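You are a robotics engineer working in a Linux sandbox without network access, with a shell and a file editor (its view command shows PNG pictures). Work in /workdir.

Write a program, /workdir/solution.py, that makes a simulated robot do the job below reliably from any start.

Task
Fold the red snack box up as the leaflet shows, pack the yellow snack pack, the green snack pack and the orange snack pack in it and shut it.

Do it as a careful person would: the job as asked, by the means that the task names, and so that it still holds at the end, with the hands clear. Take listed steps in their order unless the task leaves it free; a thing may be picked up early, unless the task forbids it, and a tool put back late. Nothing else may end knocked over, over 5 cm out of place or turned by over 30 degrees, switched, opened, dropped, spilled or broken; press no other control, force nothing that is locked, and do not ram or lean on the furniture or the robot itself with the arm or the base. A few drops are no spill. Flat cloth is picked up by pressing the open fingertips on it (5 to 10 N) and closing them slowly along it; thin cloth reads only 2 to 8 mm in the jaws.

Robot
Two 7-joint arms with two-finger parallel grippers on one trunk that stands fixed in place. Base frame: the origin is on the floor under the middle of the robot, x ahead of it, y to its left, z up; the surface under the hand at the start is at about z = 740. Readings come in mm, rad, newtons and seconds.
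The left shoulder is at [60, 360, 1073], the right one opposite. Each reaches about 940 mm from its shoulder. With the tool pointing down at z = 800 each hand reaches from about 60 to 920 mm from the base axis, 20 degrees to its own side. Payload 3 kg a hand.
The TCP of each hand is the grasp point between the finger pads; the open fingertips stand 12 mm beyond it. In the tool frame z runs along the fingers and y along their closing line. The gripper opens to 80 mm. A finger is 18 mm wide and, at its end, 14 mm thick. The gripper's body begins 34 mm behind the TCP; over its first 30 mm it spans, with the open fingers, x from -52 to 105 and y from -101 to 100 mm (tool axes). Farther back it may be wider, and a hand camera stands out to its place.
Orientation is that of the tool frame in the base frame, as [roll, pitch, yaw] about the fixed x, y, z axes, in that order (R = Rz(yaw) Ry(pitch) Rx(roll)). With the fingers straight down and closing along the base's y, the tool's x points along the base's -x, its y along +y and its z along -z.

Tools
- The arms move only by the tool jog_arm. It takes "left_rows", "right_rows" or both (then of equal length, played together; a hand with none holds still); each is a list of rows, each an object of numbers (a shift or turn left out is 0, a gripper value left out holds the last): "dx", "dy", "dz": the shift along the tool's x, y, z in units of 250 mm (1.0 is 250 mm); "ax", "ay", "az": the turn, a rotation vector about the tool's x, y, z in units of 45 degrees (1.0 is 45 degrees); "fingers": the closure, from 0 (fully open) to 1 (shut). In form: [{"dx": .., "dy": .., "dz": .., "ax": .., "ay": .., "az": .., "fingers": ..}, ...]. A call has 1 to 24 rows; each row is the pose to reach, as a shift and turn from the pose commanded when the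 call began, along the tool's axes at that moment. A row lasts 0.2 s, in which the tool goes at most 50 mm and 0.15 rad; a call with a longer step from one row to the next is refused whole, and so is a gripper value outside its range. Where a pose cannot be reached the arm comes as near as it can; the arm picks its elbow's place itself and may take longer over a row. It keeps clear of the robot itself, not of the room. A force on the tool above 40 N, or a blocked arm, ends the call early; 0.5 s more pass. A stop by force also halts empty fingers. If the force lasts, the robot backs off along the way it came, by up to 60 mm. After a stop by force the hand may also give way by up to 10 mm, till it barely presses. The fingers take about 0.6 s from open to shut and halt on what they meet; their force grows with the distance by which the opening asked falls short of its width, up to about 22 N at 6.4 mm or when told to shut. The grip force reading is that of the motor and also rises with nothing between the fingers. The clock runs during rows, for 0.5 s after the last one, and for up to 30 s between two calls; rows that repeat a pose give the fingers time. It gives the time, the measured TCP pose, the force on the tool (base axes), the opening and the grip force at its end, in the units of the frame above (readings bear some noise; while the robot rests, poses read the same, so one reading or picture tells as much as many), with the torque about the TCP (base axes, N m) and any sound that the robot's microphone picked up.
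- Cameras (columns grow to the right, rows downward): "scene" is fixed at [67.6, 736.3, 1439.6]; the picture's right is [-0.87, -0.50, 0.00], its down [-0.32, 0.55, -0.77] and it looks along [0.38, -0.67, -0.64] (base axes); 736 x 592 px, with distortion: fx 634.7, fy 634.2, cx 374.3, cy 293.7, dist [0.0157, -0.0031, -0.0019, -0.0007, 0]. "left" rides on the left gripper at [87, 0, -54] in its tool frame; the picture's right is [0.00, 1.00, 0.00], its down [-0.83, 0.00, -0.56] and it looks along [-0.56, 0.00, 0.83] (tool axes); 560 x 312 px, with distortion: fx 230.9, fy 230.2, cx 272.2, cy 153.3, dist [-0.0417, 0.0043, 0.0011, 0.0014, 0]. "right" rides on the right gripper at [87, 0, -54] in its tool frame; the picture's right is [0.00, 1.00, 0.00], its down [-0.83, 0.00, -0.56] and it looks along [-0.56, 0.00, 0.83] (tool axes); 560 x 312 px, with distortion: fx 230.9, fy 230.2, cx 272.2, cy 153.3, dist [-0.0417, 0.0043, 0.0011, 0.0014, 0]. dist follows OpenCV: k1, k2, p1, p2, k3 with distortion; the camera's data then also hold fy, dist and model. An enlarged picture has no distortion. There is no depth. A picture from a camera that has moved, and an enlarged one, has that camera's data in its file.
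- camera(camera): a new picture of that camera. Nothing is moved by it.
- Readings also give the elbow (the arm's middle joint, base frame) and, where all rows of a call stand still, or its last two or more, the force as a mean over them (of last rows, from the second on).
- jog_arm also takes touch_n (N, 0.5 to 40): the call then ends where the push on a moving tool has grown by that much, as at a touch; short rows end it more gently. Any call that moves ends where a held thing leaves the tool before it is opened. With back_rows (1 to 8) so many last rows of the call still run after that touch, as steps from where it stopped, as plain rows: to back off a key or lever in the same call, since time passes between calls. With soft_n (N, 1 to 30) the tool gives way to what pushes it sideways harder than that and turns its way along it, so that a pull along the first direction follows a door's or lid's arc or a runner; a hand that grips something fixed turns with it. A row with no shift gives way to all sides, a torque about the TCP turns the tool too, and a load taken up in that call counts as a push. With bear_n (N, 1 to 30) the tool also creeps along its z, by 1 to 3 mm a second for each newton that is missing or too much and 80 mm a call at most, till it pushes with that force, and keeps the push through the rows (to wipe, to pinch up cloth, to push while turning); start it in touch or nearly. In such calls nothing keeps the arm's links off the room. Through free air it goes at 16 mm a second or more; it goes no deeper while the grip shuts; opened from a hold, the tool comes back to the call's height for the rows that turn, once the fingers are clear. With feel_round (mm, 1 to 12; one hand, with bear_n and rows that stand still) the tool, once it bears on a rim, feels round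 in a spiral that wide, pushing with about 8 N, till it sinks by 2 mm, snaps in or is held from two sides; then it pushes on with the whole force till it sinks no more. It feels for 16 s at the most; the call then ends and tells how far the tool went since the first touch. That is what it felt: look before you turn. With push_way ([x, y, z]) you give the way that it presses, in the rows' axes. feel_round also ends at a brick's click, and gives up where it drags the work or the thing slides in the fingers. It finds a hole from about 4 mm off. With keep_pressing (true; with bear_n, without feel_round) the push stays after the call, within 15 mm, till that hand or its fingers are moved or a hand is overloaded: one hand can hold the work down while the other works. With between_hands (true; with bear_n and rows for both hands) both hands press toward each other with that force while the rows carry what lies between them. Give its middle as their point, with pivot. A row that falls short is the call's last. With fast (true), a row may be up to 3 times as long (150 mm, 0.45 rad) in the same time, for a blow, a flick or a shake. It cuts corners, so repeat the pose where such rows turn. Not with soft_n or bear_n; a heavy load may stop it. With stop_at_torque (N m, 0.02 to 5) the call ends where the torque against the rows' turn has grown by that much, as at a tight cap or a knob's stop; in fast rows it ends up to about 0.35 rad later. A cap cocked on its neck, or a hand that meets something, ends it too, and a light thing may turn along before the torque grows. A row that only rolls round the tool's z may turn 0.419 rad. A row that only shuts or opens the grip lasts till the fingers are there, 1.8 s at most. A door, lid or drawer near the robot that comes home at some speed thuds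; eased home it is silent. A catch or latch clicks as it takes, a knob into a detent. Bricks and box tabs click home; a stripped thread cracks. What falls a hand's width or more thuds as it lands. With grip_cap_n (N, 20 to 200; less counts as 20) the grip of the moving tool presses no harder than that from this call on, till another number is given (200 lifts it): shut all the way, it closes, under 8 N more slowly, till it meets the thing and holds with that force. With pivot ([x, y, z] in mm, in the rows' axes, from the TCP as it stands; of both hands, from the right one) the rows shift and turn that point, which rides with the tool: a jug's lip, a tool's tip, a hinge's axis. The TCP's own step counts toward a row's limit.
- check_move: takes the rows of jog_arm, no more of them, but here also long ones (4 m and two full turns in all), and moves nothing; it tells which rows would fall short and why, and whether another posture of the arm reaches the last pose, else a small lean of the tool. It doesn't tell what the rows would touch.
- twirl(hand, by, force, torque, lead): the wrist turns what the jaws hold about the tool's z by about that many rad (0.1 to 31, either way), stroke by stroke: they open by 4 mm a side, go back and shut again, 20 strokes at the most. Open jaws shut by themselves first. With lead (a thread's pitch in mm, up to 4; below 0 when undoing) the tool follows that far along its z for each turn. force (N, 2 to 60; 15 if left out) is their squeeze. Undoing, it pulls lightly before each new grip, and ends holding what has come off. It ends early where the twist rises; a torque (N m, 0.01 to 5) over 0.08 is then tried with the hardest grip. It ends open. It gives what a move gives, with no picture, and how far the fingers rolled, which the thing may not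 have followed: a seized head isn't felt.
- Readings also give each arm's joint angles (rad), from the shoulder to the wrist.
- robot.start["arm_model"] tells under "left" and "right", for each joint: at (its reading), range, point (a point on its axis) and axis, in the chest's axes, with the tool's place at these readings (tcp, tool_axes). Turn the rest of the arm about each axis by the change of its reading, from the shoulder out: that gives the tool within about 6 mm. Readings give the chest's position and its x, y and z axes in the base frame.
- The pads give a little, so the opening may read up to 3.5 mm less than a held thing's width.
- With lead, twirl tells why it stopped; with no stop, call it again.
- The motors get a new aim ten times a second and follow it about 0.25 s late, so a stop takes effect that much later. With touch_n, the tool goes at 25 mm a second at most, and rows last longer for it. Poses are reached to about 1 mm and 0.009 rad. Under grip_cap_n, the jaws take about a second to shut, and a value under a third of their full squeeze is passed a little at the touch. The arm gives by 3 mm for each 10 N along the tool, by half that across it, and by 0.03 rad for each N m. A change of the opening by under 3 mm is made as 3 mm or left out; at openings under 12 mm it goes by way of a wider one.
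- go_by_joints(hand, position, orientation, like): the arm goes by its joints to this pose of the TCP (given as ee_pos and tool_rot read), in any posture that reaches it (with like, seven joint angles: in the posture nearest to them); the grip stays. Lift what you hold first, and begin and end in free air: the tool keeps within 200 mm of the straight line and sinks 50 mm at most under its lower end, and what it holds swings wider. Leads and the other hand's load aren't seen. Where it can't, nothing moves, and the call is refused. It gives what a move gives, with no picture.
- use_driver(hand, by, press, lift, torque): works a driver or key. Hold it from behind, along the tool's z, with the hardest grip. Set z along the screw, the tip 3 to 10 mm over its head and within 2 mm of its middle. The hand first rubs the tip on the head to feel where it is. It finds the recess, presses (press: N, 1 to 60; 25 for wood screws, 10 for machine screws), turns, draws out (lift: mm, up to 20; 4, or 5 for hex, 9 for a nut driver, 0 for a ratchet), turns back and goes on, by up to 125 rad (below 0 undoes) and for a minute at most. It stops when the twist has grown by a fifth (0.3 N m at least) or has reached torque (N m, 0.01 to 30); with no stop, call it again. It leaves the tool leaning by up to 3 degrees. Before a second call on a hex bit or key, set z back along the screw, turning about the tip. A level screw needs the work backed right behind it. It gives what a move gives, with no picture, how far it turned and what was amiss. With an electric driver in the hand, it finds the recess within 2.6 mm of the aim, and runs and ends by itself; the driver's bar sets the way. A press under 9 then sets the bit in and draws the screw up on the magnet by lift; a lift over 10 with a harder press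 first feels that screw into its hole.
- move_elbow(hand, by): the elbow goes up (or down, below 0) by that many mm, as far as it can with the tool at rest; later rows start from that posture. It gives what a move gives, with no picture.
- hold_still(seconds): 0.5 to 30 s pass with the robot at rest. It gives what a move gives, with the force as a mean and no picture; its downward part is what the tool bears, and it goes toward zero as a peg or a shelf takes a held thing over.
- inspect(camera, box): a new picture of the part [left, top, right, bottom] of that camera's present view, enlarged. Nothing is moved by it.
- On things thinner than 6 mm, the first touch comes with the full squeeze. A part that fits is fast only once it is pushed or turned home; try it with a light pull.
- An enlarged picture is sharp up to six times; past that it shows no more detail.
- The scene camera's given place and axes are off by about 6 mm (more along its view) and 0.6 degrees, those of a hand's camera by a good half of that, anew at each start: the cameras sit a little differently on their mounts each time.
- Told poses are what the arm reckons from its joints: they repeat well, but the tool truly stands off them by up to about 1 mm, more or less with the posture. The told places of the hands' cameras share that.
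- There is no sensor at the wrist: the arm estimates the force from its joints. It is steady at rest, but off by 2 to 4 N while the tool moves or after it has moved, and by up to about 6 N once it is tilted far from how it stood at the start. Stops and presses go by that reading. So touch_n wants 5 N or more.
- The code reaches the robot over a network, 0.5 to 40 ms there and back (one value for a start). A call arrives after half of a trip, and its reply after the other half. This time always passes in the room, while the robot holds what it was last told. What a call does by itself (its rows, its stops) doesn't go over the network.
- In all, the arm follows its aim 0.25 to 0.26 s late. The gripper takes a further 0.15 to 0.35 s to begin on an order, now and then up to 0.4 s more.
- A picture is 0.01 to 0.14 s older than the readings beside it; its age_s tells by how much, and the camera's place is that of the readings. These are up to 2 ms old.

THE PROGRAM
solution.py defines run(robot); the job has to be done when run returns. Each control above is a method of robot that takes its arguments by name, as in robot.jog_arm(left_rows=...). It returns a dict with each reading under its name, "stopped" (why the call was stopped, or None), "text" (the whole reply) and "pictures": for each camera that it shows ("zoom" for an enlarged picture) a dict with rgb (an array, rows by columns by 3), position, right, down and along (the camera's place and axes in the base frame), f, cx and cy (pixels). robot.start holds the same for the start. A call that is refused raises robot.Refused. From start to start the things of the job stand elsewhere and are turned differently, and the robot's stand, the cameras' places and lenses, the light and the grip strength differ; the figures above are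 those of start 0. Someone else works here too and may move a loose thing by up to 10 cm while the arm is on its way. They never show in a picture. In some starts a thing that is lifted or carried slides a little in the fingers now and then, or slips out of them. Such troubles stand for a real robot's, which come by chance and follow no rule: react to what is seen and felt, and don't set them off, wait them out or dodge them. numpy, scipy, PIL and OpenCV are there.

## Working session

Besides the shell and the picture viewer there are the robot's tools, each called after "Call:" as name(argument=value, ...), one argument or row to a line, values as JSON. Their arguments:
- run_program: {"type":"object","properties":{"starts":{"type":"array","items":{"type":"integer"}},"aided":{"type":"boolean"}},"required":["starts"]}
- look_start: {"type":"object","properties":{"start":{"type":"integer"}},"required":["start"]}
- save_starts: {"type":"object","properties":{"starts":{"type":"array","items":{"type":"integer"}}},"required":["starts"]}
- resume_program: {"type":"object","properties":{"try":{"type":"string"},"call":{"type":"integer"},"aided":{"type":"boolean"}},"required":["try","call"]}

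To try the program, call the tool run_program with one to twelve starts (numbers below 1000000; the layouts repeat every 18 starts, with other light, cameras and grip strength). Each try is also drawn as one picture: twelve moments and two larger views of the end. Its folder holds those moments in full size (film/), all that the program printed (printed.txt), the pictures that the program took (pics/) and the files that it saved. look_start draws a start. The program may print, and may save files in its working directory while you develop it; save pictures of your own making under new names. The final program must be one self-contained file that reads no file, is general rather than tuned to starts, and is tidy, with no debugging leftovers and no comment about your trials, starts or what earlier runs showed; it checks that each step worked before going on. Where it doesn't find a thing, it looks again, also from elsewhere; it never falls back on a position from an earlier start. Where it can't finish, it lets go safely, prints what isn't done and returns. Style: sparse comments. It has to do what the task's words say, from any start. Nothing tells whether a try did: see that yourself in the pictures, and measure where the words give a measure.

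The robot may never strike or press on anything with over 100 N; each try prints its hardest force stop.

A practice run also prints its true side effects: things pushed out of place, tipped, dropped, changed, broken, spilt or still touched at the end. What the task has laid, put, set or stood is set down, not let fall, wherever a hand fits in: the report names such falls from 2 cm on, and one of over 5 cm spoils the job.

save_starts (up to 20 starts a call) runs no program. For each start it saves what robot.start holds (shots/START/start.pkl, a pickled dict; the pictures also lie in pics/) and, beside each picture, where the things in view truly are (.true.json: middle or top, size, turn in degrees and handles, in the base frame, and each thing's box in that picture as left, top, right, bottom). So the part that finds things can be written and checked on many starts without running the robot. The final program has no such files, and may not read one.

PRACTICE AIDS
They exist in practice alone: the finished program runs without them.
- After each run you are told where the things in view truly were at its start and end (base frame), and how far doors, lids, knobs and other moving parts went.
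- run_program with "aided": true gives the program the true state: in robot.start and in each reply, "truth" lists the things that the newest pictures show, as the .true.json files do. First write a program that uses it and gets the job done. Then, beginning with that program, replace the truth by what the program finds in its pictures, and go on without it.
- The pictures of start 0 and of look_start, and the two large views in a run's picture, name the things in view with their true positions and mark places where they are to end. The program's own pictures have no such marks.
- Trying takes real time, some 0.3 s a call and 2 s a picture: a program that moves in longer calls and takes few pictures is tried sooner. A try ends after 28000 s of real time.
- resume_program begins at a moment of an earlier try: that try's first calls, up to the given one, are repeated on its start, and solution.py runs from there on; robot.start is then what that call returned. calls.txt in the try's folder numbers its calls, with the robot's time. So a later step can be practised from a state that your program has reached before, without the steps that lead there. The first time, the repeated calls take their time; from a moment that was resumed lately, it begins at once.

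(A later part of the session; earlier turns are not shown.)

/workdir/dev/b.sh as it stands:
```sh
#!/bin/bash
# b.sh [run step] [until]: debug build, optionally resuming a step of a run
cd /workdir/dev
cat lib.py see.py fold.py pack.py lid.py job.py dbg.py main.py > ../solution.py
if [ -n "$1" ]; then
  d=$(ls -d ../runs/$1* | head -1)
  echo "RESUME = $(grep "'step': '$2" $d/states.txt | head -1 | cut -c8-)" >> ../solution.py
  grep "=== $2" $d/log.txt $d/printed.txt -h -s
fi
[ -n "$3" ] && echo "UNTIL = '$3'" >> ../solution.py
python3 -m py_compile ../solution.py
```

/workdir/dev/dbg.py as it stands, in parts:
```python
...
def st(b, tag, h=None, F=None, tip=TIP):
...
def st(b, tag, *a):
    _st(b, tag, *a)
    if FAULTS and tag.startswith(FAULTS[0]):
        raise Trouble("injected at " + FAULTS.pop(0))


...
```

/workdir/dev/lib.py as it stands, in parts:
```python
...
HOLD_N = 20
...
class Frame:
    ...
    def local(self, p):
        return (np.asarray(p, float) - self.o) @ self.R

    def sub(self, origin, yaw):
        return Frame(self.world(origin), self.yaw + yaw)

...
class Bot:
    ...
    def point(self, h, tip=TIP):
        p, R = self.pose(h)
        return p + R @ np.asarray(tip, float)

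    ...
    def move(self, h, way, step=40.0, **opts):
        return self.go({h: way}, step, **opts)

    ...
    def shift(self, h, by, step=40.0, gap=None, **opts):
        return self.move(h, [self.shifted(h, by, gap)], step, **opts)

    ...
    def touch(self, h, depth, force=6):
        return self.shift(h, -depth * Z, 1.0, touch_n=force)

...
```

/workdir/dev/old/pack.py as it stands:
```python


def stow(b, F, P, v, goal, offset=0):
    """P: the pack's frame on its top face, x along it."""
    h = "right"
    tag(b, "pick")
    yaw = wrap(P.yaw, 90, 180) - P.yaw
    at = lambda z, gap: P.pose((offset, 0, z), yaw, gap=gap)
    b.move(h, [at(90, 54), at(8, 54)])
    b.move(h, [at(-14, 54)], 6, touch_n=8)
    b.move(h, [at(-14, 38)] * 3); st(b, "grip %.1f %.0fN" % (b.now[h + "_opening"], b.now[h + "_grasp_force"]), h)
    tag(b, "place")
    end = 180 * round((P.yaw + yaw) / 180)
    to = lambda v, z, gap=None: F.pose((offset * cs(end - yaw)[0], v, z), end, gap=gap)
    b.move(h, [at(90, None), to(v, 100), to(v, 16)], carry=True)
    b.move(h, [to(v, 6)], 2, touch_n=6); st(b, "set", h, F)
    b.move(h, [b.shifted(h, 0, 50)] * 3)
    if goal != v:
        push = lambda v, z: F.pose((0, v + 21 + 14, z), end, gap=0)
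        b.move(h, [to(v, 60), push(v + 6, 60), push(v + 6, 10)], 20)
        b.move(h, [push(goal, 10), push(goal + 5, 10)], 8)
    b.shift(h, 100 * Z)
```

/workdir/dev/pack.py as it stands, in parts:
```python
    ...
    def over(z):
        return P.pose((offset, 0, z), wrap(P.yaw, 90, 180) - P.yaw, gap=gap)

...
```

```bash
cd /workdir; for f in runs/*/; do l=$f/log.txt; [ -f $l ] || l=$f/printed.txt; [ -f $l ] && grep -H -B1 -E "^   ! .*limit at" $l | cut -c1-210 | sed 's/the force on the tool passed its limit//; s#runs/##; s#//#/#' ; done | grep -v "^--" | tail -90
```

```text
015_start4/printed.txt-ear 90 t=121 [-60.  102.4  25.1] F[-2.7  6.4  2.2] box 460,169,754 y-10 t0 nS=101 nFE=13 fFE=17 nBE=14
015_start4/printed.txt:   ! t=125.5 stopped in row 10 (left hand):  at 44 N (the readings are from after the stop); the commanded pose is now the measured one
019_start4/printed.txt-(32, -15, 38) t=179 [  2.2 -73.9  50.6] F[ -8.5 -10.5  35. ] box 463,83,753 y-2 t0 nS=70 fS=70 nFE=147 fFE=147 nBE=74 fBE=76 FW=105 WT=53 IW=10
019_start4/printed.txt:   ! t=179.7 stopped in row 2 (right hand):  at 56 N (the readings are from after the stop); the commanded pose is now the measured one
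019_start4/printed.txt-(30, 0, 38) t=180 [  3.4 -70.7  53.7] F[ 0.1 -1.1  5.5] box 464,89,753 y-2 t0 nS=69 fS=69 nFE=140 fFE=140 nBE=74 fBE=76 FW=103 WT=52 IW=10
019_start4/printed.txt:   ! t=181.2 stopped in row 5 (right hand):  at 46 N (the readings are from after the stop); the commanded pose is now the measured one
019_start4/printed.txt-(18, 0, 34) t=181 [  5.4 -69.5  56.5] F[-0.1  0.5  6.3] box 465,91,753 y-1 t0 nS=71 fS=71 nFE=134 fFE=135 nBE=74 fBE=76 FW=100 WT=54 IW=10
019_start4/printed.txt:   ! t=182.8 stopped in row 6 (right hand):  at 48 N (the readings are from after the stop); the commanded pose is now the measured one
019_start4/printed.txt-gap 24.4 t=183 [  6.4 -66.6  58.7] F[-0.3 -0.7  6.3] box 466,90,753 y-1 t0 nS=73 fS=73 nFE=131 fFE=131 nBE=74 fBE=76 FW=99 WT=56 IW=10
019_start4/printed.txt:   ! t=184.4 stopped in row 6 (right hand):  at 48 N (the readings are from after the stop); the commanded pose is now the measured one
019_start4/printed.txt-gap 29.6 t=184 [  7.2 -65.5  58.9] F[-1.6 -1.   7.3] box 467,95,753 y-1 t0 nS=74 fS=74 nFE=128 fFE=130 nBE=74 fBE=76 FW=98 WT=56 IW=10
019_start4/printed.txt:   ! t=186.4 stopped in row 8 (right hand):  at 49 N (the readings are from after the stop); the commanded pose is now the measured one
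020_start4/printed.txt-170 t=41 [29.2  1.3 13.4] F[-10.   -7.4  21.1] box 462,81,753 y-2 t0 nS=160 nFE=-74 nBE=-74
020_start4/printed.txt:   ! t=41.7 stopped in row 2 (right hand):  at 41 N (the readings are from after the stop); the commanded pose is now the measured one
020_start4/printed.txt-180 t=42 [30.2  2.7 15.5] F[-2.5  0.1  5.1] box 464,82,753 y-2 t0 nS=157 nFE=-66 nBE=-66
020_start4/printed.txt:   ! t=43.1 stopped in row 3 (right hand):  at 43 N (the readings are from after the stop); the commanded pose is now the measured one
021_start4/printed.txt-in z0=-5.7 t=25 [-46.8   0.7  -5.2] F[-5.9  0.5  1.6] box 459,81,753 y-2 t0 
021_start4/printed.txt:   ! t=26.3 stopped in row 6 (left hand):  at 40 N (the readings are from after the stop); the commanded pose is now the measured one
021_start4/printed.txt-free t=58 box 466,81,753 y-1 t0 fS=16
021_start4/printed.txt:   ! t=62.0 stopped in row 15 (left hand):  at 40 N (the readings are from after the stop); the commanded pose is now the measured one
026_start4/printed.txt-(30, 27, 38) t=174 [-11.4 -81.5  49.3] F[-10.6 -19.8  30.7] box 464,83,753 y-2 t0 nS=78 nFE=120 fFE=125 nBE=74 fBE=74 FW=96 WT=59 IW=12
026_start4/printed.txt:   ! t=174.9 stopped in row 2 (right hand):  at 55 N (the readings are from after the stop); the commanded pose is now the measured one
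028_start4/printed.txt-start t=184 box 461,84,753 y-5 t0 fS=82 nFE=74 fFE=71 nBE=74 fBE=74
028_start4/printed.txt:   ! t=188.0 stopped in row 14 (right hand):  at 53 N (the readings are from after the stop) (hand on the other arm); the commanded pose is now
030_start4/printed.txt-(-56, 70) t=209 [-11.4 -57.9  76.9] F[-7.5 -6.8 21.6] box 465,84,753 y-2 t0 nS=90 nFE=90 fFE=89 nBE=89 fBE=89 FW=74 WT=71 IW=6
030_start4/printed.txt:   ! t=210.1 stopped in row 2 (right hand):  at 48 N (the readings are from after the stop); the commanded pose is now the measured one
030_start4/printed.txt-(-49, 62) t=210 [-10.2 -52.2  76.5] F[-2.  -0.8  1.2] box 466,88,753 y-2 t0 nS=90 nFE=90 fFE=89 nBE=89 fBE=89 FW=78 WT=66 IW=8
030_start4/printed.txt:   ! t=211.6 stopped in row 5 (right hand):  at 49 N (the readings are from after the stop); the commanded pose is now the measured one
036_start4/printed.txt-up t=247 box 464,82,753 y-2 t0 nS=90 fS=90 nBE=89 fBE=89 FW=89 WT=94 IW=85
036_start4/printed.txt:   ! t=248.6 stopped in row 5 (right hand):  at 65 N (the readings are from after the stop); the commanded pose is now the measured one
038_start4/printed.txt-115 hold[-7.4 -3.1 23.7] t=380 [ 6.9  5.8 41.5] F[ 1.3 12.2 31.1] box 426,-80,754 y0 t0 nS=90 fS=90 fFE=90 nBE=89 fBE=89 nW=92 fW=98
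038_start4/printed.txt:   ! t=380.8 stopped in row 4 (left hand):  at 48 N (the readings are from after the stop); the commanded pose is now the measured one
040_start4/printed.txt-   elbow t=446 left swing 15 at [ 238.  469. 1324.]
040_start4/printed.txt:   ! t=445.5 stopped in row 8 (left hand):  at 252 N (the readings are from after the stop); the commanded pose is now the measured one
040_start4/printed.txt-   elbow t=462 right swing 0 at [ 135. -364. 1391.]
040_start4/printed.txt:   ! t=463.3 stopped in row 3 (left hand):  at 55 N (the readings are from after the stop); the commanded pose is now the measured one
040_start4/printed.txt-44 t=463 [ -6.7  36.3 179.9] F[-1.1 -0.2  1.4] box 468,-79,753 y1 t0 nS=90 nFE=90 nBE=111 fBE=110 FW=89 WT=92 IW=87 LID=90 nW=100 fW=102 FL=92
040_start4/printed.txt:   ! t=465.4 stopped in row 8 (left hand):  at 62 N (the readings are from after the stop); the commanded pose is now the measured one
040_start4/printed.txt-56 t=465 [ -7.6  40.4 102.3] F[-2.3 -2.   6.7] box 465,2,753 y1 t0 nS=89 fS=89 nFE=90 nBE=145 FW=89 WT=92 IW=89 LID=129 nW=139 fW=139 FL=72
040_start4/printed.txt:   ! t=466.6 stopped in row 4 (left hand):  at 53 N (the readings are from after the stop); the commanded pose is now the measured one
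040_start4/printed.txt-straddle 60 t=467 [ -4.   45.7 106.8] F[-0.6  0.5  1.3] box 468,33,753 y2 t0 nS=89 fS=89 nFE=90 FW=89 WT=91 IW=90 LID=127 nW=142 fW=142 FL=70
040_start4/printed.txt:   ! t=468.7 stopped in row 8 (left hand):  at 44 N (the readings are from after the stop); the commanded pose is now the measured one
040_start4/printed.txt-flap in t=473 [  0.3 -80.9  97.1] F[-0.8 -0.7 -0.9] box 468,57,753 y-1 t0 nS=89 fS=89 nFE=90 FW=89 WT=90 IW=91 LID=127 nW=146 fW=147 FL=64
040_start4/printed.txt:   ! t=473.8 stopped in row 3 (left hand):  at 53 N (the readings are from after the stop); the commanded pose is now the measured one
046_start4/printed.txt-170 t=481 [ 44.6 -48.   95.6] F[-5.  -4.6 36.4] box 432,-159,753 y-9 t0 fBE=93 LID=62 fW=92
046_start4/printed.txt:   ! t=481.8 stopped in row 3 (left hand):  at 43 N (the readings are from after the stop); the commanded pose is now the measured one
052_start3/printed.txt-=== fold the sides call 89 t=118
052_start3/printed.txt:   ! t=133.6 stopped in row 6 (left hand):  at 40 N (the readings are from after the stop); the commanded pose is now the measured one
052_start3/printed.txt-=== lock the front wall call 218 t=395
052_start3/printed.txt:   ! t=400.5 stopped in row 4 (left hand):  at 40 N (the readings are from after the stop); the commanded pose is now the measured one
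052_start3/printed.txt:   ! t=404.8 stopped in row 4 (right hand):  at 40 N (the readings are from after the stop); the commanded pose is now the measured one
053_start17/printed.txt-palm t=420 [-10.8 -88.4  13.2] F[ -4.2 -11.4  21.8] box 488,275,753 y0 t0 
053_start17/printed.txt:   ! t=421.5 stopped in row 1 (right hand):  at 68 N  L[-0.2 -1.1 -0.2] R[ 0.2 -0.4  0.4]
053_start3/printed.txt-FAIL call 59 t=96 box 370,216,753 y-1 t0 
053_start3/printed.txt:   ! t=97.5 stopped in row 1 (left hand):  at 40 N  L[3.4 0.6 3.3] R[-3.2  1.1 -0.3]
055_start0/printed.txt-   ! t=363.6 right off by [  0.7   0.4 -16.1] F [-1.9 -0.3  4.8]
055_start0/printed.txt:   ! t=365.1 stopped in row 1 (left hand):  at 40 N  L[ 0.4  1.9 -1.4] R[-0.2  1.   1.3]
055_start0/printed.txt-offset 0 72
055_start0/printed.txt:   ! t=599.2 stopped in row 12 (right hand):  at 40 N  L[ 1.9  0.1 -0.5] R[-2.1  0.1  2.2]
055_start3/printed.txt-SEE#12 l share 0.99 at 369.6 212.6 -0.2 err -1.4 0.6 -0.2 
055_start3/printed.txt:   ! t=63.0 stopped in row 2 (left hand):  at 41 N  L[ 0.9 -0.8 -0.9] R[-1.4  0.  -1.3]
055_start5/printed.txt-SEE#12 l share 0.98 at 580.0 153.8 -0.8 err 0.0 0.8 0.2 nS=91(90) nFE=13(-33) nBE=17(-33)
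055_start5/printed.txt:   ! t=132.0 stopped in row 6 (right hand):  at 40 N  L[0.4 0.6 0.1] R[ 1.6 -0.3  2.3]
055_start5/printed.txt-roll t=441 [-11.2 -91.   57. ] F[-10.3 -16.1  29.2] box 562,158,753 y-1 t0 FW=65 WT=34 IW=58
055_start5/printed.txt:   ! t=442.3 stopped in row 2 (right hand):  at 45 N  L[-0.1  1.6  3.3] R[-0.3 -1.5  1. ]
055_start5/printed.txt-roll t=485 [-11.1 -91.   59.6] F[-12.8 -17.5  33.8] box 565,168,753 y-1 t0 FW=65 WT=46 IW=43
055_start5/printed.txt:   ! t=485.6 stopped in row 2 (right hand):  at 47 N  L[1.5 1.4 1.3] R[-0.7 -2.6  4.5]
059_start0/printed.txt-SEE#0 l share 0.86 at 380.1 100.5 -3.8 err 0.1 0.5 0.2 FW=0(0)
059_start0/printed.txt:   ! t=395.0 stopped in row 6 (right hand):  at 40 N  L[1.9 0.6 0.7] R[-0.9  2.8 -1.2]
063_start6/log.txt-offset 0 72
063_start6/log.txt:   ! t=508.5 stopped in row 12 (right hand):  at 40 N  L[ 0.2 -0.6 -0.8] R[ 0.3 -0.5  1.7]
063_start7/log.txt-SEE#10 l share 1.00 at 444.9 163.4 0.1 err -0.1 0.4 0.1 
063_start7/log.txt:   ! t=50.7 stopped in row 10 (left hand):  at 40 N  L[-0.6  1.8 -2.7] R[0.  0.4 1. ]
063_start7/log.txt-out t=340 [ -11.5 -219.4    8.2] F[-0.8 -1.1  1.7] gap 0.0/28N box 400,155,753 y-1 t0 
063_start7/log.txt:   ! t=342.6 stopped in row 9 (left hand):  at 45 N  L[ 0.  -0.2 -2.5] R[0.9 0.3 0.1]
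064_start1/log.txt-offset 0 72
064_start1/log.txt:   ! t=533.5 stopped in row 12 (right hand):  at 40 N  L[-0.1  0.4 -0.5] R[-0.4 -1.5  0.4]
064_start11/log.txt-offset 0 72
064_start11/log.txt:   ! t=551.7 stopped in row 12 (right hand):  at 40 N  L[-1.6  0.6 -0.9] R[0.1 1.5 3. ]
064_start12/log.txt-=== lock the front wall call 144 t=308
064_start12/log.txt:   ! t=325.1 stopped in row 7 (right hand):  at 40 N  L[ 1.6 -1.6  1. ] R[-0.1  1.5  1.4]
064_start12/log.txt-FAIL call 151 t=325 box 404,116,753 y-1 t0 
064_start12/log.txt:   ! t=327.6 stopped in row 1 (left hand):  at 40 N  L[1.3 0.7 0. ] R[0.4 0.5 0.2]
068_start15/log.txt-=== fold the sides call 37 t=56
068_start15/log.txt:   ! t=75.5 stopped in row 6 (left hand):  at 40 N  L[0.  0.4 0.9] R[-0.5  0.4 -0.1]
073_start109/log.txt-down9 t=415 [-12.3 -77.1   8.4] F[-3.   0.1  1.7] gap 31.5/3N box 396,147,754 y-1 t0 
073_start109/log.txt:   ! t=415.6 stopped in row 3 (left hand):  at 40 N  L[ 0.2  0.8 -0.1] R[-2.4  1.   1.7]
073_start109/log.txt:   ! t=416.4 stopped in row 2 (left hand):  at 40 N  L[-0.6  3.4  2.4] R[-1.7 -3.   1.3]
073_start111/log.txt-out t=345 [ -11.4 -219.2    8.3] F[-0.5  0.1  0.1] gap 0.0/27N box 393,215,753 y-1 t0 FW=18 WT=1 IW=1
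073_start111/log.txt:   ! t=347.6 stopped in row 11 (left hand):  at 40 N  L[0.2 0.1 0.3] R[0.3 1.3 0.4]
```

```bash
cd /workdir; grep -n "def tuck_front" -A42 dev/fold.py; cat dev/ed0.py; grep -H "=== lock the front" runs/*/log.txt runs/*/printed.txt | cut -c1-120
```

```text
174:def tuck_front(b, F):
175-    """Brings the inner wall down, pinches it upright and presses its tabs home with the palm."""
176-    h = "right"
177-    for z, lean, gap in ((30, 27, 38), (26, 22, 38), (20, 14, 34), (13, 8, 31), (6, 0, 31), (9, 0, 31)):
178-        b.move(h, [F.pose((FRONT_U, -92.8, z), 0, (0, -lean), gap, (0, -gap / 2, 12))], 4); st(b, "down%d" % z, h, F)
179-    for _ in range(6):
180-        # Rocking takes the tabs' weight off the base.
181-        v = -94 + max(b.opening(h) - 6, 9) / 2
182-        b.move(h, [F.pose((FRONT_U, v, 10), 0, (0, -lean), 0) for lean in (0, 0, 0, 2, 4, 6, 8, 10, 10, 6, 3, 0, 0)]); st(b, "pinch", h, F)
183-        if b.opening(h) < 10.2:
184-            break
185-    if not 6 < b.opening(h) < 10.2:
186-        raise Trouble("the inner wall isn't upright between the fingers")
187-    if not b.clicked:
188-        b.move(h, [F.pose((FRONT_U, -89.5, 9.5))])
189-        b.ease_grip(h, 15); st(b, "eased %.0f" % b.now["right_grasp_force"])
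190-        for force in (19, 29):
191-            b.bear(h, force, 10); st(b, "palm", h, F)
192-            if b.clicked:
193-                break
194-        b.shift(h, force / 3 * Z)
195-    b.grip(h, 60)
196-    b.release(h, 80)
197-
198-
199-def fold_front(b, F, rolled):
200-    b.clicked = False
201-    hold(b, "left", F.pose((15, 130, 3), -180, gap=80), out=0.45)
202-    (catch_front if rolled else roll_front)(b, F)
203-    tuck_front(b, F)
204-    b.release("left", 100); st(b, "released")
205-
206-
207-def seat_front(b, F):
208-    h = "right"
209-    b.park("left")
210-    for u in (-46, 46):
211-        b.move(h, [F.pose((u, -83, z), 90, gap=0) for z in (100, 58)])
212-        b.touch(h, 10, 7)
213-        b.bear(h, 15, 8); st(b, "seat", h, F)
214-        b.release(h, 50)
215-
216-
def sub(f, *pairs):
    s = open(f).read()
    for a, b in pairs:
        assert s.count(a) == 1, (f, a, s.count(a))
        s = s.replace(a, b)
    open(f, "w").write(s)

runs/063_start2/log.txt:=== lock the front wall call 135 t=300
runs/063_start3/log.txt:=== lock the front wall call 146 t=313
runs/063_start5/log.txt:=== lock the front wall call 148 t=319
runs/063_start6/log.txt:=== lock the front wall call 144 t=313
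runs/063_start7/log.txt:=== lock the front wall call 147 t=317
runs/064_start1/log.txt:=== lock the front wall call 151 t=326
runs/064_start10/log.txt:=== lock the front wall call 155 t=331
runs/064_start11/log.txt:=== lock the front wall call 143 t=306
runs/064_start12/log.txt:=== lock the front wall call 144 t=308
runs/064_start8/log.txt:=== lock the front wall call 158 t=342
runs/064_start9/log.txt:=== lock the front wall call 143 t=308
runs/068_start12/log.txt:=== lock the front wall call 144 t=308
runs/068_start13/log.txt:=== lock the front wall call 151 t=326
runs/068_start14/log.txt:=== lock the front wall call 151 t=326
runs/068_start15/log.txt:=== lock the front wall call 161 t=349
runs/068_start16/log.txt:=== lock the front wall call 152 t=320
runs/068_start20/log.txt:=== lock the front wall call 143 t=317
runs/068_start23/log.txt:=== lock the front wall call 150 t=320
runs/069_start16/log.txt:=== lock the front wall call 17 t=356
runs/073_start109/log.txt:=== lock the front wall call 150 t=322
runs/073_start111/log.txt:=== lock the front wall call 146 t=319
runs/052_start3/printed.txt:=== lock the front wall call 218 t=395
runs/052_start4/printed.txt:=== lock the front wall call 167 t=318
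runs/053_start17/printed.txt:=== lock the front wall call 173 t=377
runs/055_start0/printed.txt:=== lock the front wall call 146 t=320
runs/055_start17/printed.txt:=== lock the front wall call 152 t=335
runs/055_start5/printed.txt:=== lock the front wall call 161 t=350
runs/059_start0/printed.txt:=== lock the front wall call 0 t=320
runs/060_start0/printed.txt:=== lock the front wall call 0 t=320
runs/061_start0/printed.txt:=== lock the front wall call 0 t=320
runs/062_start5/printed.txt:=== lock the front wall call 0 t=414
```

```bash
cd /workdir; grep -H -E "^pinch|HEARD.*click|^palm" runs/06[3489]*/log.txt runs/07*/log.txt | sed 's#runs/##; s#/log.txt##' | cut -c1-130; cat runs/074_start109/log.txt | tail -40 | cut -c1-200; grep -n "def grip_pack" -A20 dev/pack.py
```

```text
063_start2:pinch t=346 [-11.2 -84.3   9.8] F[ -2.6 -13.1   2.4] gap 14.3/25N box 424,240,755 y-4 t1 WT=70 IW=102
063_start2:pinch t=349 [-12.  -88.9   9.5] F[-0.3 -0.6  0.7] gap 9.3/28N box 424,238,754 y-4 t0 fFE=90 WT=78
063_start2:   HEARD heard: click, click
063_start2:palm t=354 [-11.9 -88.7   6.4] F[-4.5 -7.8 17.9] gap 9.3/15N box 424,238,753 y-4 t0 WT=81 IW=99
063_start2:pinched 9.6 t=414 [ -0.1 -87.8  26.1] F[ 0.  -1.2 -0.1] gap 9.6/29N box 423,239,754 y-4 t0 
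063_start2:pinched 9.6 t=643 [  0.1 -87.1  25.5] F[-0.3 -1.4  0.3] gap 9.6/29N box 417,149,753 y0 t0 IW=94
063_start2:pinched 2.8 t=831 [-82.  235.8  24.1] F[-0.8 -0.1  0.6] gap 2.8/29N box 421,-55,753 y0 t0 nW=90
063_start3:pinch t=362 [-11.8 -84.5   9.6] F[-1.7 -9.   1.6] gap 15.2/20N box 395,213,754 y-1 t0 WT=71 IW=100
063_start3:pinch t=366 [-12.1 -89.   10.1] F[-0.2  4.  -2.5] gap 9.2/23N box 395,212,755 y-1 t1 WT=74 IW=106
063_start3:   HEARD heard: click, click
063_start3:palm t=371 [-11.7 -88.8   6.9] F[-4.  -6.7 17.4] gap 9.5/14N box 395,212,753 y-1 t0 WT=82 IW=99
063_start3:pinched 9.5 t=431 [ -1.6 -86.4  26.5] F[-0.6 -0.5 -0.2] gap 9.5/23N box 394,215,754 y-1 t0 
063_start3:pinched 9.5 t=583 [ -0.9 -87.3  25.5] F[ 0.9 -1.   0.4] gap 9.5/23N box 383,147,753 y0 t0 
063_start3:pinched 9.5 t=769 [ -1.  -87.9  25. ] F[-0.6 -0.5  1.7] gap 9.5/23N box 363,-52,753 y0 t0 IW=94
063_start3:pinched 3.0 t=792 [-82.  236.1  23.8] F[-0.6 -1.  -1.7] gap 3.0/23N box 440,-53,753 y0 t0 nW=90
063_start5:pinch t=367 [-11.3 -87.    8.3] F[ -0.5 -11.7   5.2] gap 10.5/21N box 581,157,753 y-1 t0 WT=69 IW=109
063_start5:   HEARD heard: click, click
063_start5:pinch t=370 [-12.5 -89.    8.4] F[ 2.4 -1.1  1.7] gap 9.5/21N box 580,156,754 y-1 t0 WT=80 IW=100
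063_start6:pinch t=360 [-11.3 -84.5  10.5] F[ -0.8 -11.2   2.9] gap 13.9/28N box 483,97,755 y-1 t1 nFE=90 WT=70 IW=103
063_start6:   HEARD heard: click, click
063_start6:pinch t=363 [-11.5 -89.2   9.9] F[-0.5  0.3  0.8] gap 9.3/33N box 483,95,754 y-1 t1 WT=80 IW=100
063_start6:pinched 9.4 t=549 [ -0.3 -87.2  25.8] F[ 0.2 -1.8  0.8] gap 9.4/33N box 483,91,753 y-1 t0 
063_start6:pinched 2.9 t=735 [-81.5 235.8  23. ] F[-0.2 -1.7  1.8] gap 2.9/33N box 473,-78,753 y0 t0 nW=90
063_start7:pinch t=412 [-11.8 -87.2   8.3] F[ -1.2 -13.9   0.5] gap 9.2/38N box 401,159,754 y-1 t0 FW=90 WT=70 IW=110
063_start7:   HEARD heard: click, click
063_start7:palm t=417 [-12.  -88.2   6.8] F[-1.2 -5.7 17.8] gap 9.2/18N box 401,158,753 y-1 t0 WT=80 IW=100
063_start7:pinched 9.6 t=602 [  0.3 -88.9  26.2] F[1.5 0.1 2. ] gap 9.6/42N box 401,154,753 y-1 t0 
063_start7:pinched 9.6 t=788 [  0.1 -86.8  26.6] F[ 0.2 -0.4  2.9] gap 9.6/42N box 378,-78,754 y0 t0 IW=95
063_start7:pinched 2.6 t=812 [-81.9 236.1  23. ] F[-0.5  0.8  1.7] gap 2.6/42N box 454,-79,753 y0 t0 nW=90
064_start1:pinch t=371 [-11.9 -84.4  10.1] F[-0.1 -8.6  3.8] gap 14.8/22N box 396,144,755 y-1 t1 nFE=90 fFE=90 WT=71 IW=101
064_start1:pinch t=374 [-12.1 -89.4  10.2] F[1.2 4.1 0.5] gap 9.4/22N box 395,143,754 y-1 t1 WT=78
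064_start1:   HEARD heard: click, click
064_start1:palm t=378 [-11.6 -89.3   6.4] F[-1.3 -3.  17.9] gap 9.4/13N box 395,143,753 y-1 t0 WT=80
064_start1:pinched 9.7 t=574 [ -0.1 -88.4  25.8] F[ 0.9 -0.8  0.8] gap 9.7/22N box 395,131,754 y-1 t0 
064_start1:pinched 9.7 t=759 [ -0.1 -87.7  25.5] F[ 0.9 -1.9  2.7] gap 9.7/23N box 370,-78,754 y-1 t0 IW=94
064_start1:pinched 2.9 t=782 [-81.7 235.8  23.2] F[ 0.1 -0.2  0. ] gap 2.9/22N box 447,-78,753 y-1 t0 nW=90
064_start10:pinch t=375 [-10.8 -86.3   8.6] F[ -2.3 -13.5   1. ] gap 9.2/33N box 395,179,754 y-1 t0 WT=71 IW=109
064_start10:   HEARD heard: click, click
064_start10:palm t=380 [-11.1 -87.3   6.7] F[-4.  -4.2 15.7] gap 9.4/15N box 394,178,753 y-1 t0 WT=81 IW=100
064_start10:pinched 9.5 t=436 [  0.1 -88.6  27. ] F[-2.1  0.4  1.7] gap 9.5/36N box 395,179,754 y-1 t0 
064_start10:pinched 9.5 t=580 [ -0.5 -88.5  25.2] F[-3.3 -0.7  3.3] gap 9.5/36N box 387,145,754 y0 t0 IW=94
064_start10:pinched 9.5 t=762 [  0.6 -88.3  25. ] F[-2.1  0.3  1.4] gap 9.5/36N box 371,-78,754 y0 t0 
064_start10:pinched 2.9 t=786 [-81.4 235.9  23.6] F[-1.4  0.   2.2] gap 2.9/36N box 446,-78,753 y0 t0 nW=90
064_start11:   HEARD heard: click, click
064_start11:pinch t=353 [-12.1 -85.8  10.6] F[ -1.6 -18.4  10. ] gap 9.4/36N box 403,178,753 y-1 t0 WT=80 IW=101
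064_start11:pinched 9.4 t=409 [  0.3 -87.1  27.8] F[0.1 1.3 2.4] gap 9.4/39N box 403,179,754 y-1 t0 
064_start11:pinched 9.4 t=634 [  0.  -87.8  26.6] F[1.7 1.3 0.1] gap 9.4/39N box 392,145,754 y0 t0 
064_start11:pinched 9.4 t=817 [ -0.4 -87.3  25.9] F[ 1.5 -0.7  2. ] gap 9.4/39N box 378,-76,754 y0 t0 IW=95
064_start11:pinched 2.9 t=839 [-81.9 235.9  22.7] F[-0.8  0.   1.3] gap 2.9/39N box 455,-76,753 y0 t0 nW=90
064_start8:   HEARD heard: click, click
064_start8:pinch t=390 [-10.9 -87.5  10.1] F[ -1.4 -12.1   5. ] gap 9.3/37N box 423,207,753 y-1 t0 WT=80 IW=100
064_start8:pinched 9.6 t=449 [  1.1 -87.6  25.5] F[ 2.6  0.  -1.2] gap 9.6/36N box 424,208,754 y-1 t0 
064_start8:pinched 9.6 t=612 [ -0.  -89.3  26.1] F[ 1.3  0.9 -0.2] gap 9.6/37N box 417,143,753 y0 t0 
064_start8:pinched 2.9 t=799 [-82.  235.3  23.6] F[ 0.9  0.4 -2.4] gap 2.9/38N box 421,-79,753 y0 t0 nW=90
064_start9:pinch t=353 [-11.2 -87.4   8.5] F[ -2.2 -15.   -0.6] gap 9.3/36N box 401,158,754 y-1 t0 WT=73 IW=107
064_start9:   HEARD heard: click, click
064_start9:palm t=358 [-11.1 -87.6   6.7] F[-3.  -8.  22.3] gap 9.3/15N box 401,157,753 y-1 t0 WT=81 IW=100
064_start9:pinched 9.6 t=556 [ -0.8 -87.7  25.8] F[-0.1 -0.7  1.5] gap 9.6/36N box 402,142,753 y-1 t0 
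064_start9:pinched 9.6 t=739 [  0.4 -88.1  25.9] F[ 1.3 -1.7  3.9] gap 9.6/36N box 380,-76,754 y0 t0 IW=94
064_start9:pinched 2.9 t=762 [-81.7 234.9  23.6] F[ 1.4 -0.1  0.3] gap 2.9/36N box 455,-77,753 y0 t0 nW=90
068_start12:pinch t=353 [-11.5 -86.7   9.1] F[ -0.7 -13.2   5.9] gap 9.3/35N box 402,115,753 y-1 t0 WT=70 IW=110
068_start12:   HEARD heard: click, click
068_start12:palm t=358 [-11.4 -87.4   6.6] F[-2.6 -4.  19.6] gap 9.3/13N box 402,114,753 y-1 t0 WT=80 IW=100
068_start12:pinched 9.6 t=553 [  0.8 -88.9  25.6] F[ 0.7  1.7 -0.3] gap 9.6/41N box 403,109,753 y-1 t0 
068_start12:pinched 9.6 t=740 [  0.  -87.9  27.1] F[-0.1  1.1  0.3] gap 9.6/41N box 379,-79,754 y0 t0 
068_start12:pinched 2.7 t=763 [-81.7 236.2  22.8] F[-0.1  1.2  1.3] gap 2.7/41N box 456,-79,753 y0 t0 nW=90
068_start13:pinch t=374 [-12.  -82.1   9.5] F[-0.1 -2.9 -0.2] gap 9.2/32N box 432,211,755 y-1 t1 WT=72 IW=108
068_start13:   HEARD heard: click, click
068_start13:palm t=378 [-11.9 -88.6   6.2] F[-2.8 -3.8 18.1] gap 9.4/17N box 431,205,753 y-1 t0 WT=80 IW=100
068_start13:pinched 9.5 t=439 [ -0.6 -86.9  26.6] F[ 0.2 -1.7  0.7] gap 9.5/32N box 431,206,754 y-1 t0 
068_start13:pinched 9.6 t=603 [ -0.1 -87.1  25.3] F[-0.4 -1.1 -0.5] gap 9.6/31N box 424,149,753 y0 t0 IW=94
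068_start13:pinched 2.9 t=789 [-81.1 236.4  23.7] F[-0.4 -1.2 -1.6] gap 2.9/32N box 427,-77,753 y0 t0 nW=90
068_start14:pinch t=374 [-11.7 -86.7   8.6] F[ -1.5 -12.3   0.4] gap 9.2/31N box 398,202,754 y-1 t0 WT=71 IW=109
068_start14:   HEARD heard: click, click
068_start14:palm t=379 [-11.8 -87.7   6.7] F[-4.3 -5.8 18.1] gap 9.4/16N box 397,201,753 y-1 t0 WT=80 IW=100
068_start14:pinched 9.5 t=439 [ -1.1 -87.2  26.5] F[-2.4  1.  -0.2] gap 9.5/31N box 398,202,754 y-1 t0 
068_start14:pinched 9.5 t=601 [ -0.7 -88.1  25.6] F[-1.6  0.5 -0.5] gap 9.5/31N box 393,148,753 y0 t0 
068_start14:pinched 9.5 t=785 [ -0.1 -88.1  25.3] F[-1.1  0.  -1.2] gap 9.5/31N box 379,-77,754 y0 t0 IW=95
068_start14:pinched 2.9 t=808 [-82.6 235.1  23.3] F[-1.   0.  -0.6] gap 2.9/31N box 455,-77,753 y0 t0 nW=90
068_start15:   HEARD heard: click, click
068_start15:pinch t=397 [-11.7 -86.9  10.2] F[ -2.6 -13.6   5.2] gap 9.2/34N box 405,216,753 y-2 t0 WT=80 IW=101
068_start15:pinched 9.5 t=456 [ -2.5 -88.   26. ] F[-0.4  0.   1.3] gap 9.5/41N box 404,217,754 y-2 t0 
068_start15:pinched 9.5 t=663 [  0.2 -87.3  26. ] F[-1.   1.6  0.4] gap 9.5/41N box 392,140,754 y0 t0 
068_start15:pinched 9.5 t=848 [  0.2 -88.8  25. ] F[-0.9  1.1  0.5] gap 9.5/41N box 379,-41,754 y0 t0 IW=94
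068_start15:pinched 2.8 t=872 [-81.6 235.8  23.9] F[-0.7  0.1  0.6] gap 2.8/41N box 456,-42,753 y0 t0 nW=90
068_start16:pinch t=366 [-11.7 -86.8   9.4] F[ -1.4 -11.2   0.8] gap 10.1/29N box 400,136,754 y-1 t0 WT=69 IW=110
068_start16:   HEARD heard: click, click
068_start16:palm t=371 [-11.5 -87.4   6.8] F[-4.9 -5.2 19.2] gap 9.4/12N box 400,136,753 y-1 t0 WT=82 IW=99
068_start16:pinched 9.7 t=569 [ -0.7 -88.9  26.6] F[-0.8 -1.3 -0.3] gap 9.7/29N box 399,130,754 y-1 t0 
068_start16:pinched 9.4 t=752 [ -1.4 -88.7  25.7] F[ 0.  -1.3  1.4] gap 9.4/29N box 379,-81,754 y0 t0 
068_start16:pinched 2.7 t=777 [-82.2 235.8  23.7] F[ 0.2 -1.2  0.5] gap 2.7/29N box 456,-81,753 y0 t0 nW=90
068_start20:   HEARD heard: click, click
068_start20:pinch t=362 [-12.2 -86.1   9.2] F[ -0.9 -13.9   5.3] gap 9.4/30N box 428,240,753 y-3 t0 WT=80 IW=100
068_start20:pinched 9.5 t=420 [ -0.4 -88.1  26.9] F[-0.7 -0.9  0.7] gap 9.5/39N box 427,240,754 y-3 t0 
068_start20:pinched 9.5 t=590 [ -0.3 -87.8  25. ] F[ 0.2 -3.   2.5] gap 9.5/39N box 420,142,753 y0 t0 
068_start20:pinched 2.9 t=778 [-81.4 235.8  23. ] F[-0.2 -0.7  2.4] gap 2.9/39N box 426,-57,753 y0 t0 nW=90
068_start23:   HEARD heard: click, click
068_start23:pinch t=367 [-11.4 -86.6   7.8] F[  0.1 -14.6   1. ] gap 9.4/23N box 576,163,753 y-2 t0 WT=81 IW=100
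068_start23:pinched 9.8 t=432 [  1.  -87.6  25.8] F[0.1 0.5 0. ] gap 9.8/23N box 576,164,754 y-2 t0 
068_start23:pinched 9.8 t=595 [ -0.4 -88.6  27.1] F[ 0.5 -0.9  0.3] gap 9.8/23N box 566,95,753 y-1 t0 
068_start23:pinched 2.7 t=782 [-81.9 235.6  22.7] F[ 0.6 -1.4  2.3] gap 2.7/22N box 572,-80,753 y-1 t0 nW=90
069_start16:pinch t=474 [-11.5 -84.8  10.1] F[ -1.7 -11.8   3.8] gap 13.4/29N box 393,182,754 y0 t1 WT=70 IW=104
069_start16:pinch t=477 [-11.7 -88.9  10.3] F[-0.1  2.3  0.2] gap 9.2/29N box 393,180,754 y-1 t0 WT=78 IW=102
069_start16:   HEARD heard: click, click
069_start16:palm t=483 [-11.5 -88.9   7.1] F[-0.9 -5.5 18.4] gap 9.4/12N box 393,180,753 y-1 t0 WT=81 IW=100
069_start16:pinched 9.4 t=543 [  0.1 -87.8  25.8] F[ 0.3 -0.9  0.3] gap 9.4/29N box 393,180,754 y0 t0 
073_start109:   HEARD heard: click, click
073_start109:pinch t=463 [-12.3 -86.6   8.9] F[  0.2 -10.    0.7] gap 9.5/28N box 396,156,754 y-1 t0 WT=80 IW=101
073_start111:   HEARD heard: click, click
073_start111:pinch t=416 [-12.4 -87.    8.7] F[ -2.  -14.4   2.4] gap 9.5/28N box 393,218,754 y-2 t0 WT=80 IW=100
073_start111:pinched 9.5 t=475 [ -1.9 -86.5  26.8] F[-1.   2.2  0.8] gap 9.5/38N box 393,220,754 y-2 t0 
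19:def grip_pack(b, P, offset, gap, floor):
20-    """Reaches down to `floor` at most; tells whether the pack is held."""
21-    h = "right"
22-
23-    def over(z):
24-        return P.pose((offset, 0, z), wrap(P.yaw, 90, 180) - P.yaw, gap=gap)
25-
26-    b.move(h, [over(90), over(55)], 30)
27-    if not b.move(h, [over(9)], 4, touch_n=8):
28-        b.touch(h, 11 - floor, 7)
29-    st(b, "down", h, P)
30-    low = P.local(b.point(h))[2] < 30
31-    b.shift(h, 4 * Z)
32-    if low and 39.3 < b.grip(h, 38) < 46:
33-        st(b, "grip %.1f %.0fN" % (b.opening(h), b.now["right_grasp_force"]), h, P)
34-        return True
35-    b.grip(h, gap)
36-    b.shift(h, 70 * Z)
37-    return False
38-
39-cat: runs/074_start109/log.txt: No such file or directory
```

```bash
cd /workdir/dev; mkdir -p old/c11 && cp lib.py see.py fold.py pack.py lid.py job.py old/c11/; python3 - <<'E'
from ed0 import sub
sub("fold.py", ("""    for _ in range(6):
        # Rocking""", """    # The pinch jerks the card sideways, so the hand that holds it down only hovers from here on.
    b.shift("left", (0.3 * HOLD_N + 2) * Z); st(b, "hover", "left", F)
    for _ in range(6):
        # Rocking"""))
sub("pack.py", ("""    if not b.move(h, [over(9)], 4, touch_n=8):
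        b.touch(h, 11 - floor, 7)
    st(b, "down", h, P)
    low = P.local(b.point(h))[2] < 30
    b.shift(h, 4 * Z)
    if low and 39.3""", """    if b.move(h, [over(floor + 4.5)], 4, touch_n=8):
        b.shift(h, 4 * Z)
    st(b, "down", h, P)
    if P.local(b.point(h))[2] < 34 and 39.3"""))
E
grep -h -E "^down |^grip " ../runs/068*/log.txt | cut -c1-90 | head -24; ./b.sh '' '' 'pack the snacks'
```

```text
down t=345 [-10.8 -75.6  39.9] F[ 1.3 -0.1  3.8] gap 37.8/1N box 403,114,753 y-1 t0 FW=90 
down t=346 [-11.6 -75.1  34.1] F[-0.3 -0.4  4. ] gap 37.8/1N box 403,114,753 y-1 t0 WT=97 
down t=347 [-11.2 -76.2  26.8] F[ 1.8 -1.6  7.8] gap 34.2/2N box 403,114,753 y-1 t0 IW=30
down t=348 [-10.7 -77.3  18.4] F[1.6 0.2 6.9] gap 30.9/2N box 403,114,753 y-1 t0 IW=46
down t=349 [-10.7 -77.    8.8] F[ 1.6 -0.9  7.2] gap 30.9/3N box 403,114,753 y-1 t0 IW=54
down t=350 [-10.8 -77.    8.7] F[2.4 1.5 0.5] gap 30.9/3N box 403,114,753 y-1 t0 
down t=416 [ 0.  -0.2  0.3] F[-1.8  0.6  6. ] gap 72.0/0N box 402,115,754 y-1 t0  bw~-0
grip 41.4 14N t=418 [ 0.4 -0.4  2.2] F[-0.6  0.8  1.3] gap 41.4/14N box 402,115,754 y-1 t0
down t=464 [-0.4  1.2  0.2] F[-0.3 -0.6  6.6] gap 72.0/1N box 403,111,753 y-1 t0  bw~-0
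grip 41.4 15N t=466 [-0.2  0.7  2.1] F[-0.2  0.4 -0.3] gap 41.4/15N box 403,111,753 y-1 t0
down t=510 [ 0.  -0.8  0.2] F[0.1 2.3 4.9] gap 71.7/0N box 403,111,753 y-1 t0  bw~-0
grip 41.4 15N t=512 [-0.1 -0.7  2.3] F[2.  3.1 1. ] gap 41.4/15N box 403,111,753 y-1 t0  b
down t=362 [-10.5 -76.1  39.7] F[ 0.  -2.8  4.8] gap 38.9/3N box 431,205,753 y-1 t0 WT=80
down t=363 [-10.9 -75.6  33.4] F[-0.8 -2.4  2.4] gap 38.4/0N box 431,205,753 y-1 t0 WT=93
down t=366 [-11.7 -76.8  24.5] F[-0.4  0.2  2.8] gap 34.2/1N box 431,205,753 y-1 t0 WT=97 
down t=368 [-11.  -78.3  15.7] F[ 0.7 -2.5  4.9] gap 30.0/2N box 431,205,753 y-1 t0 IW=49
down t=369 [-11.1 -78.5   5.9] F[ 0.3 -2.4  3.3] gap 30.2/3N box 431,205,753 y-1 t0 IW=56
down t=370 [-11.4 -78.1   6.9] F[ 1.5 -0.3 -0.2] gap 30.2/2N box 431,205,754 y-1 t0 
down t=465 [-0.1 -0.2 -0.3] F[-0.2 -2.2  3. ] gap 71.9/0N box 424,151,754 y0 t0 
grip 41.0 15N t=467 [-0.4  0.2  2.6] F[-0.2 -1.6 -0.4] gap 41.0/15N box 424,151,754 y0 t0 
down t=513 [-0.1  0.2 -0.4] F[ 0.7 -2.8  3.5] gap 71.4/0N box 424,148,753 y0 t0  bw~-0
grip 41.0 14N t=515 [-0.2 -0.   2.3] F[ 0.1 -1.9 -0.6] gap 41.0/14N box 424,148,753 y0 t0 
down t=560 [-0.8 -0.1 -0.2] F[-0.4 -0.7  0.6] gap 72.0/0N box 424,147,753 y0 t0  bw~-0
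grip 41.0 15N t=562 [-0.6 -0.2  3.4] F[-0.4 -1.2  1.2] gap 41.0/15N box 424,147,753 y0 t0 
```

```bash
cd /workdir/dev; python3 - <<'E'
from ed0 import sub
sub("pack.py", ("""    if b.move(h, [over(floor + 4.5)], 4, touch_n=8):
""", """    if b.move(h, [over(9)], 4, touch_n=8) or b.touch(h, 6.5 - floor, 8):
"""), ('"""Reaches down to `floor` at most; tells', '"""Reaches down to just over `floor`; tells'))
E
./b.sh '' '' 'pack the snacks'
```

```text
(no output)
```

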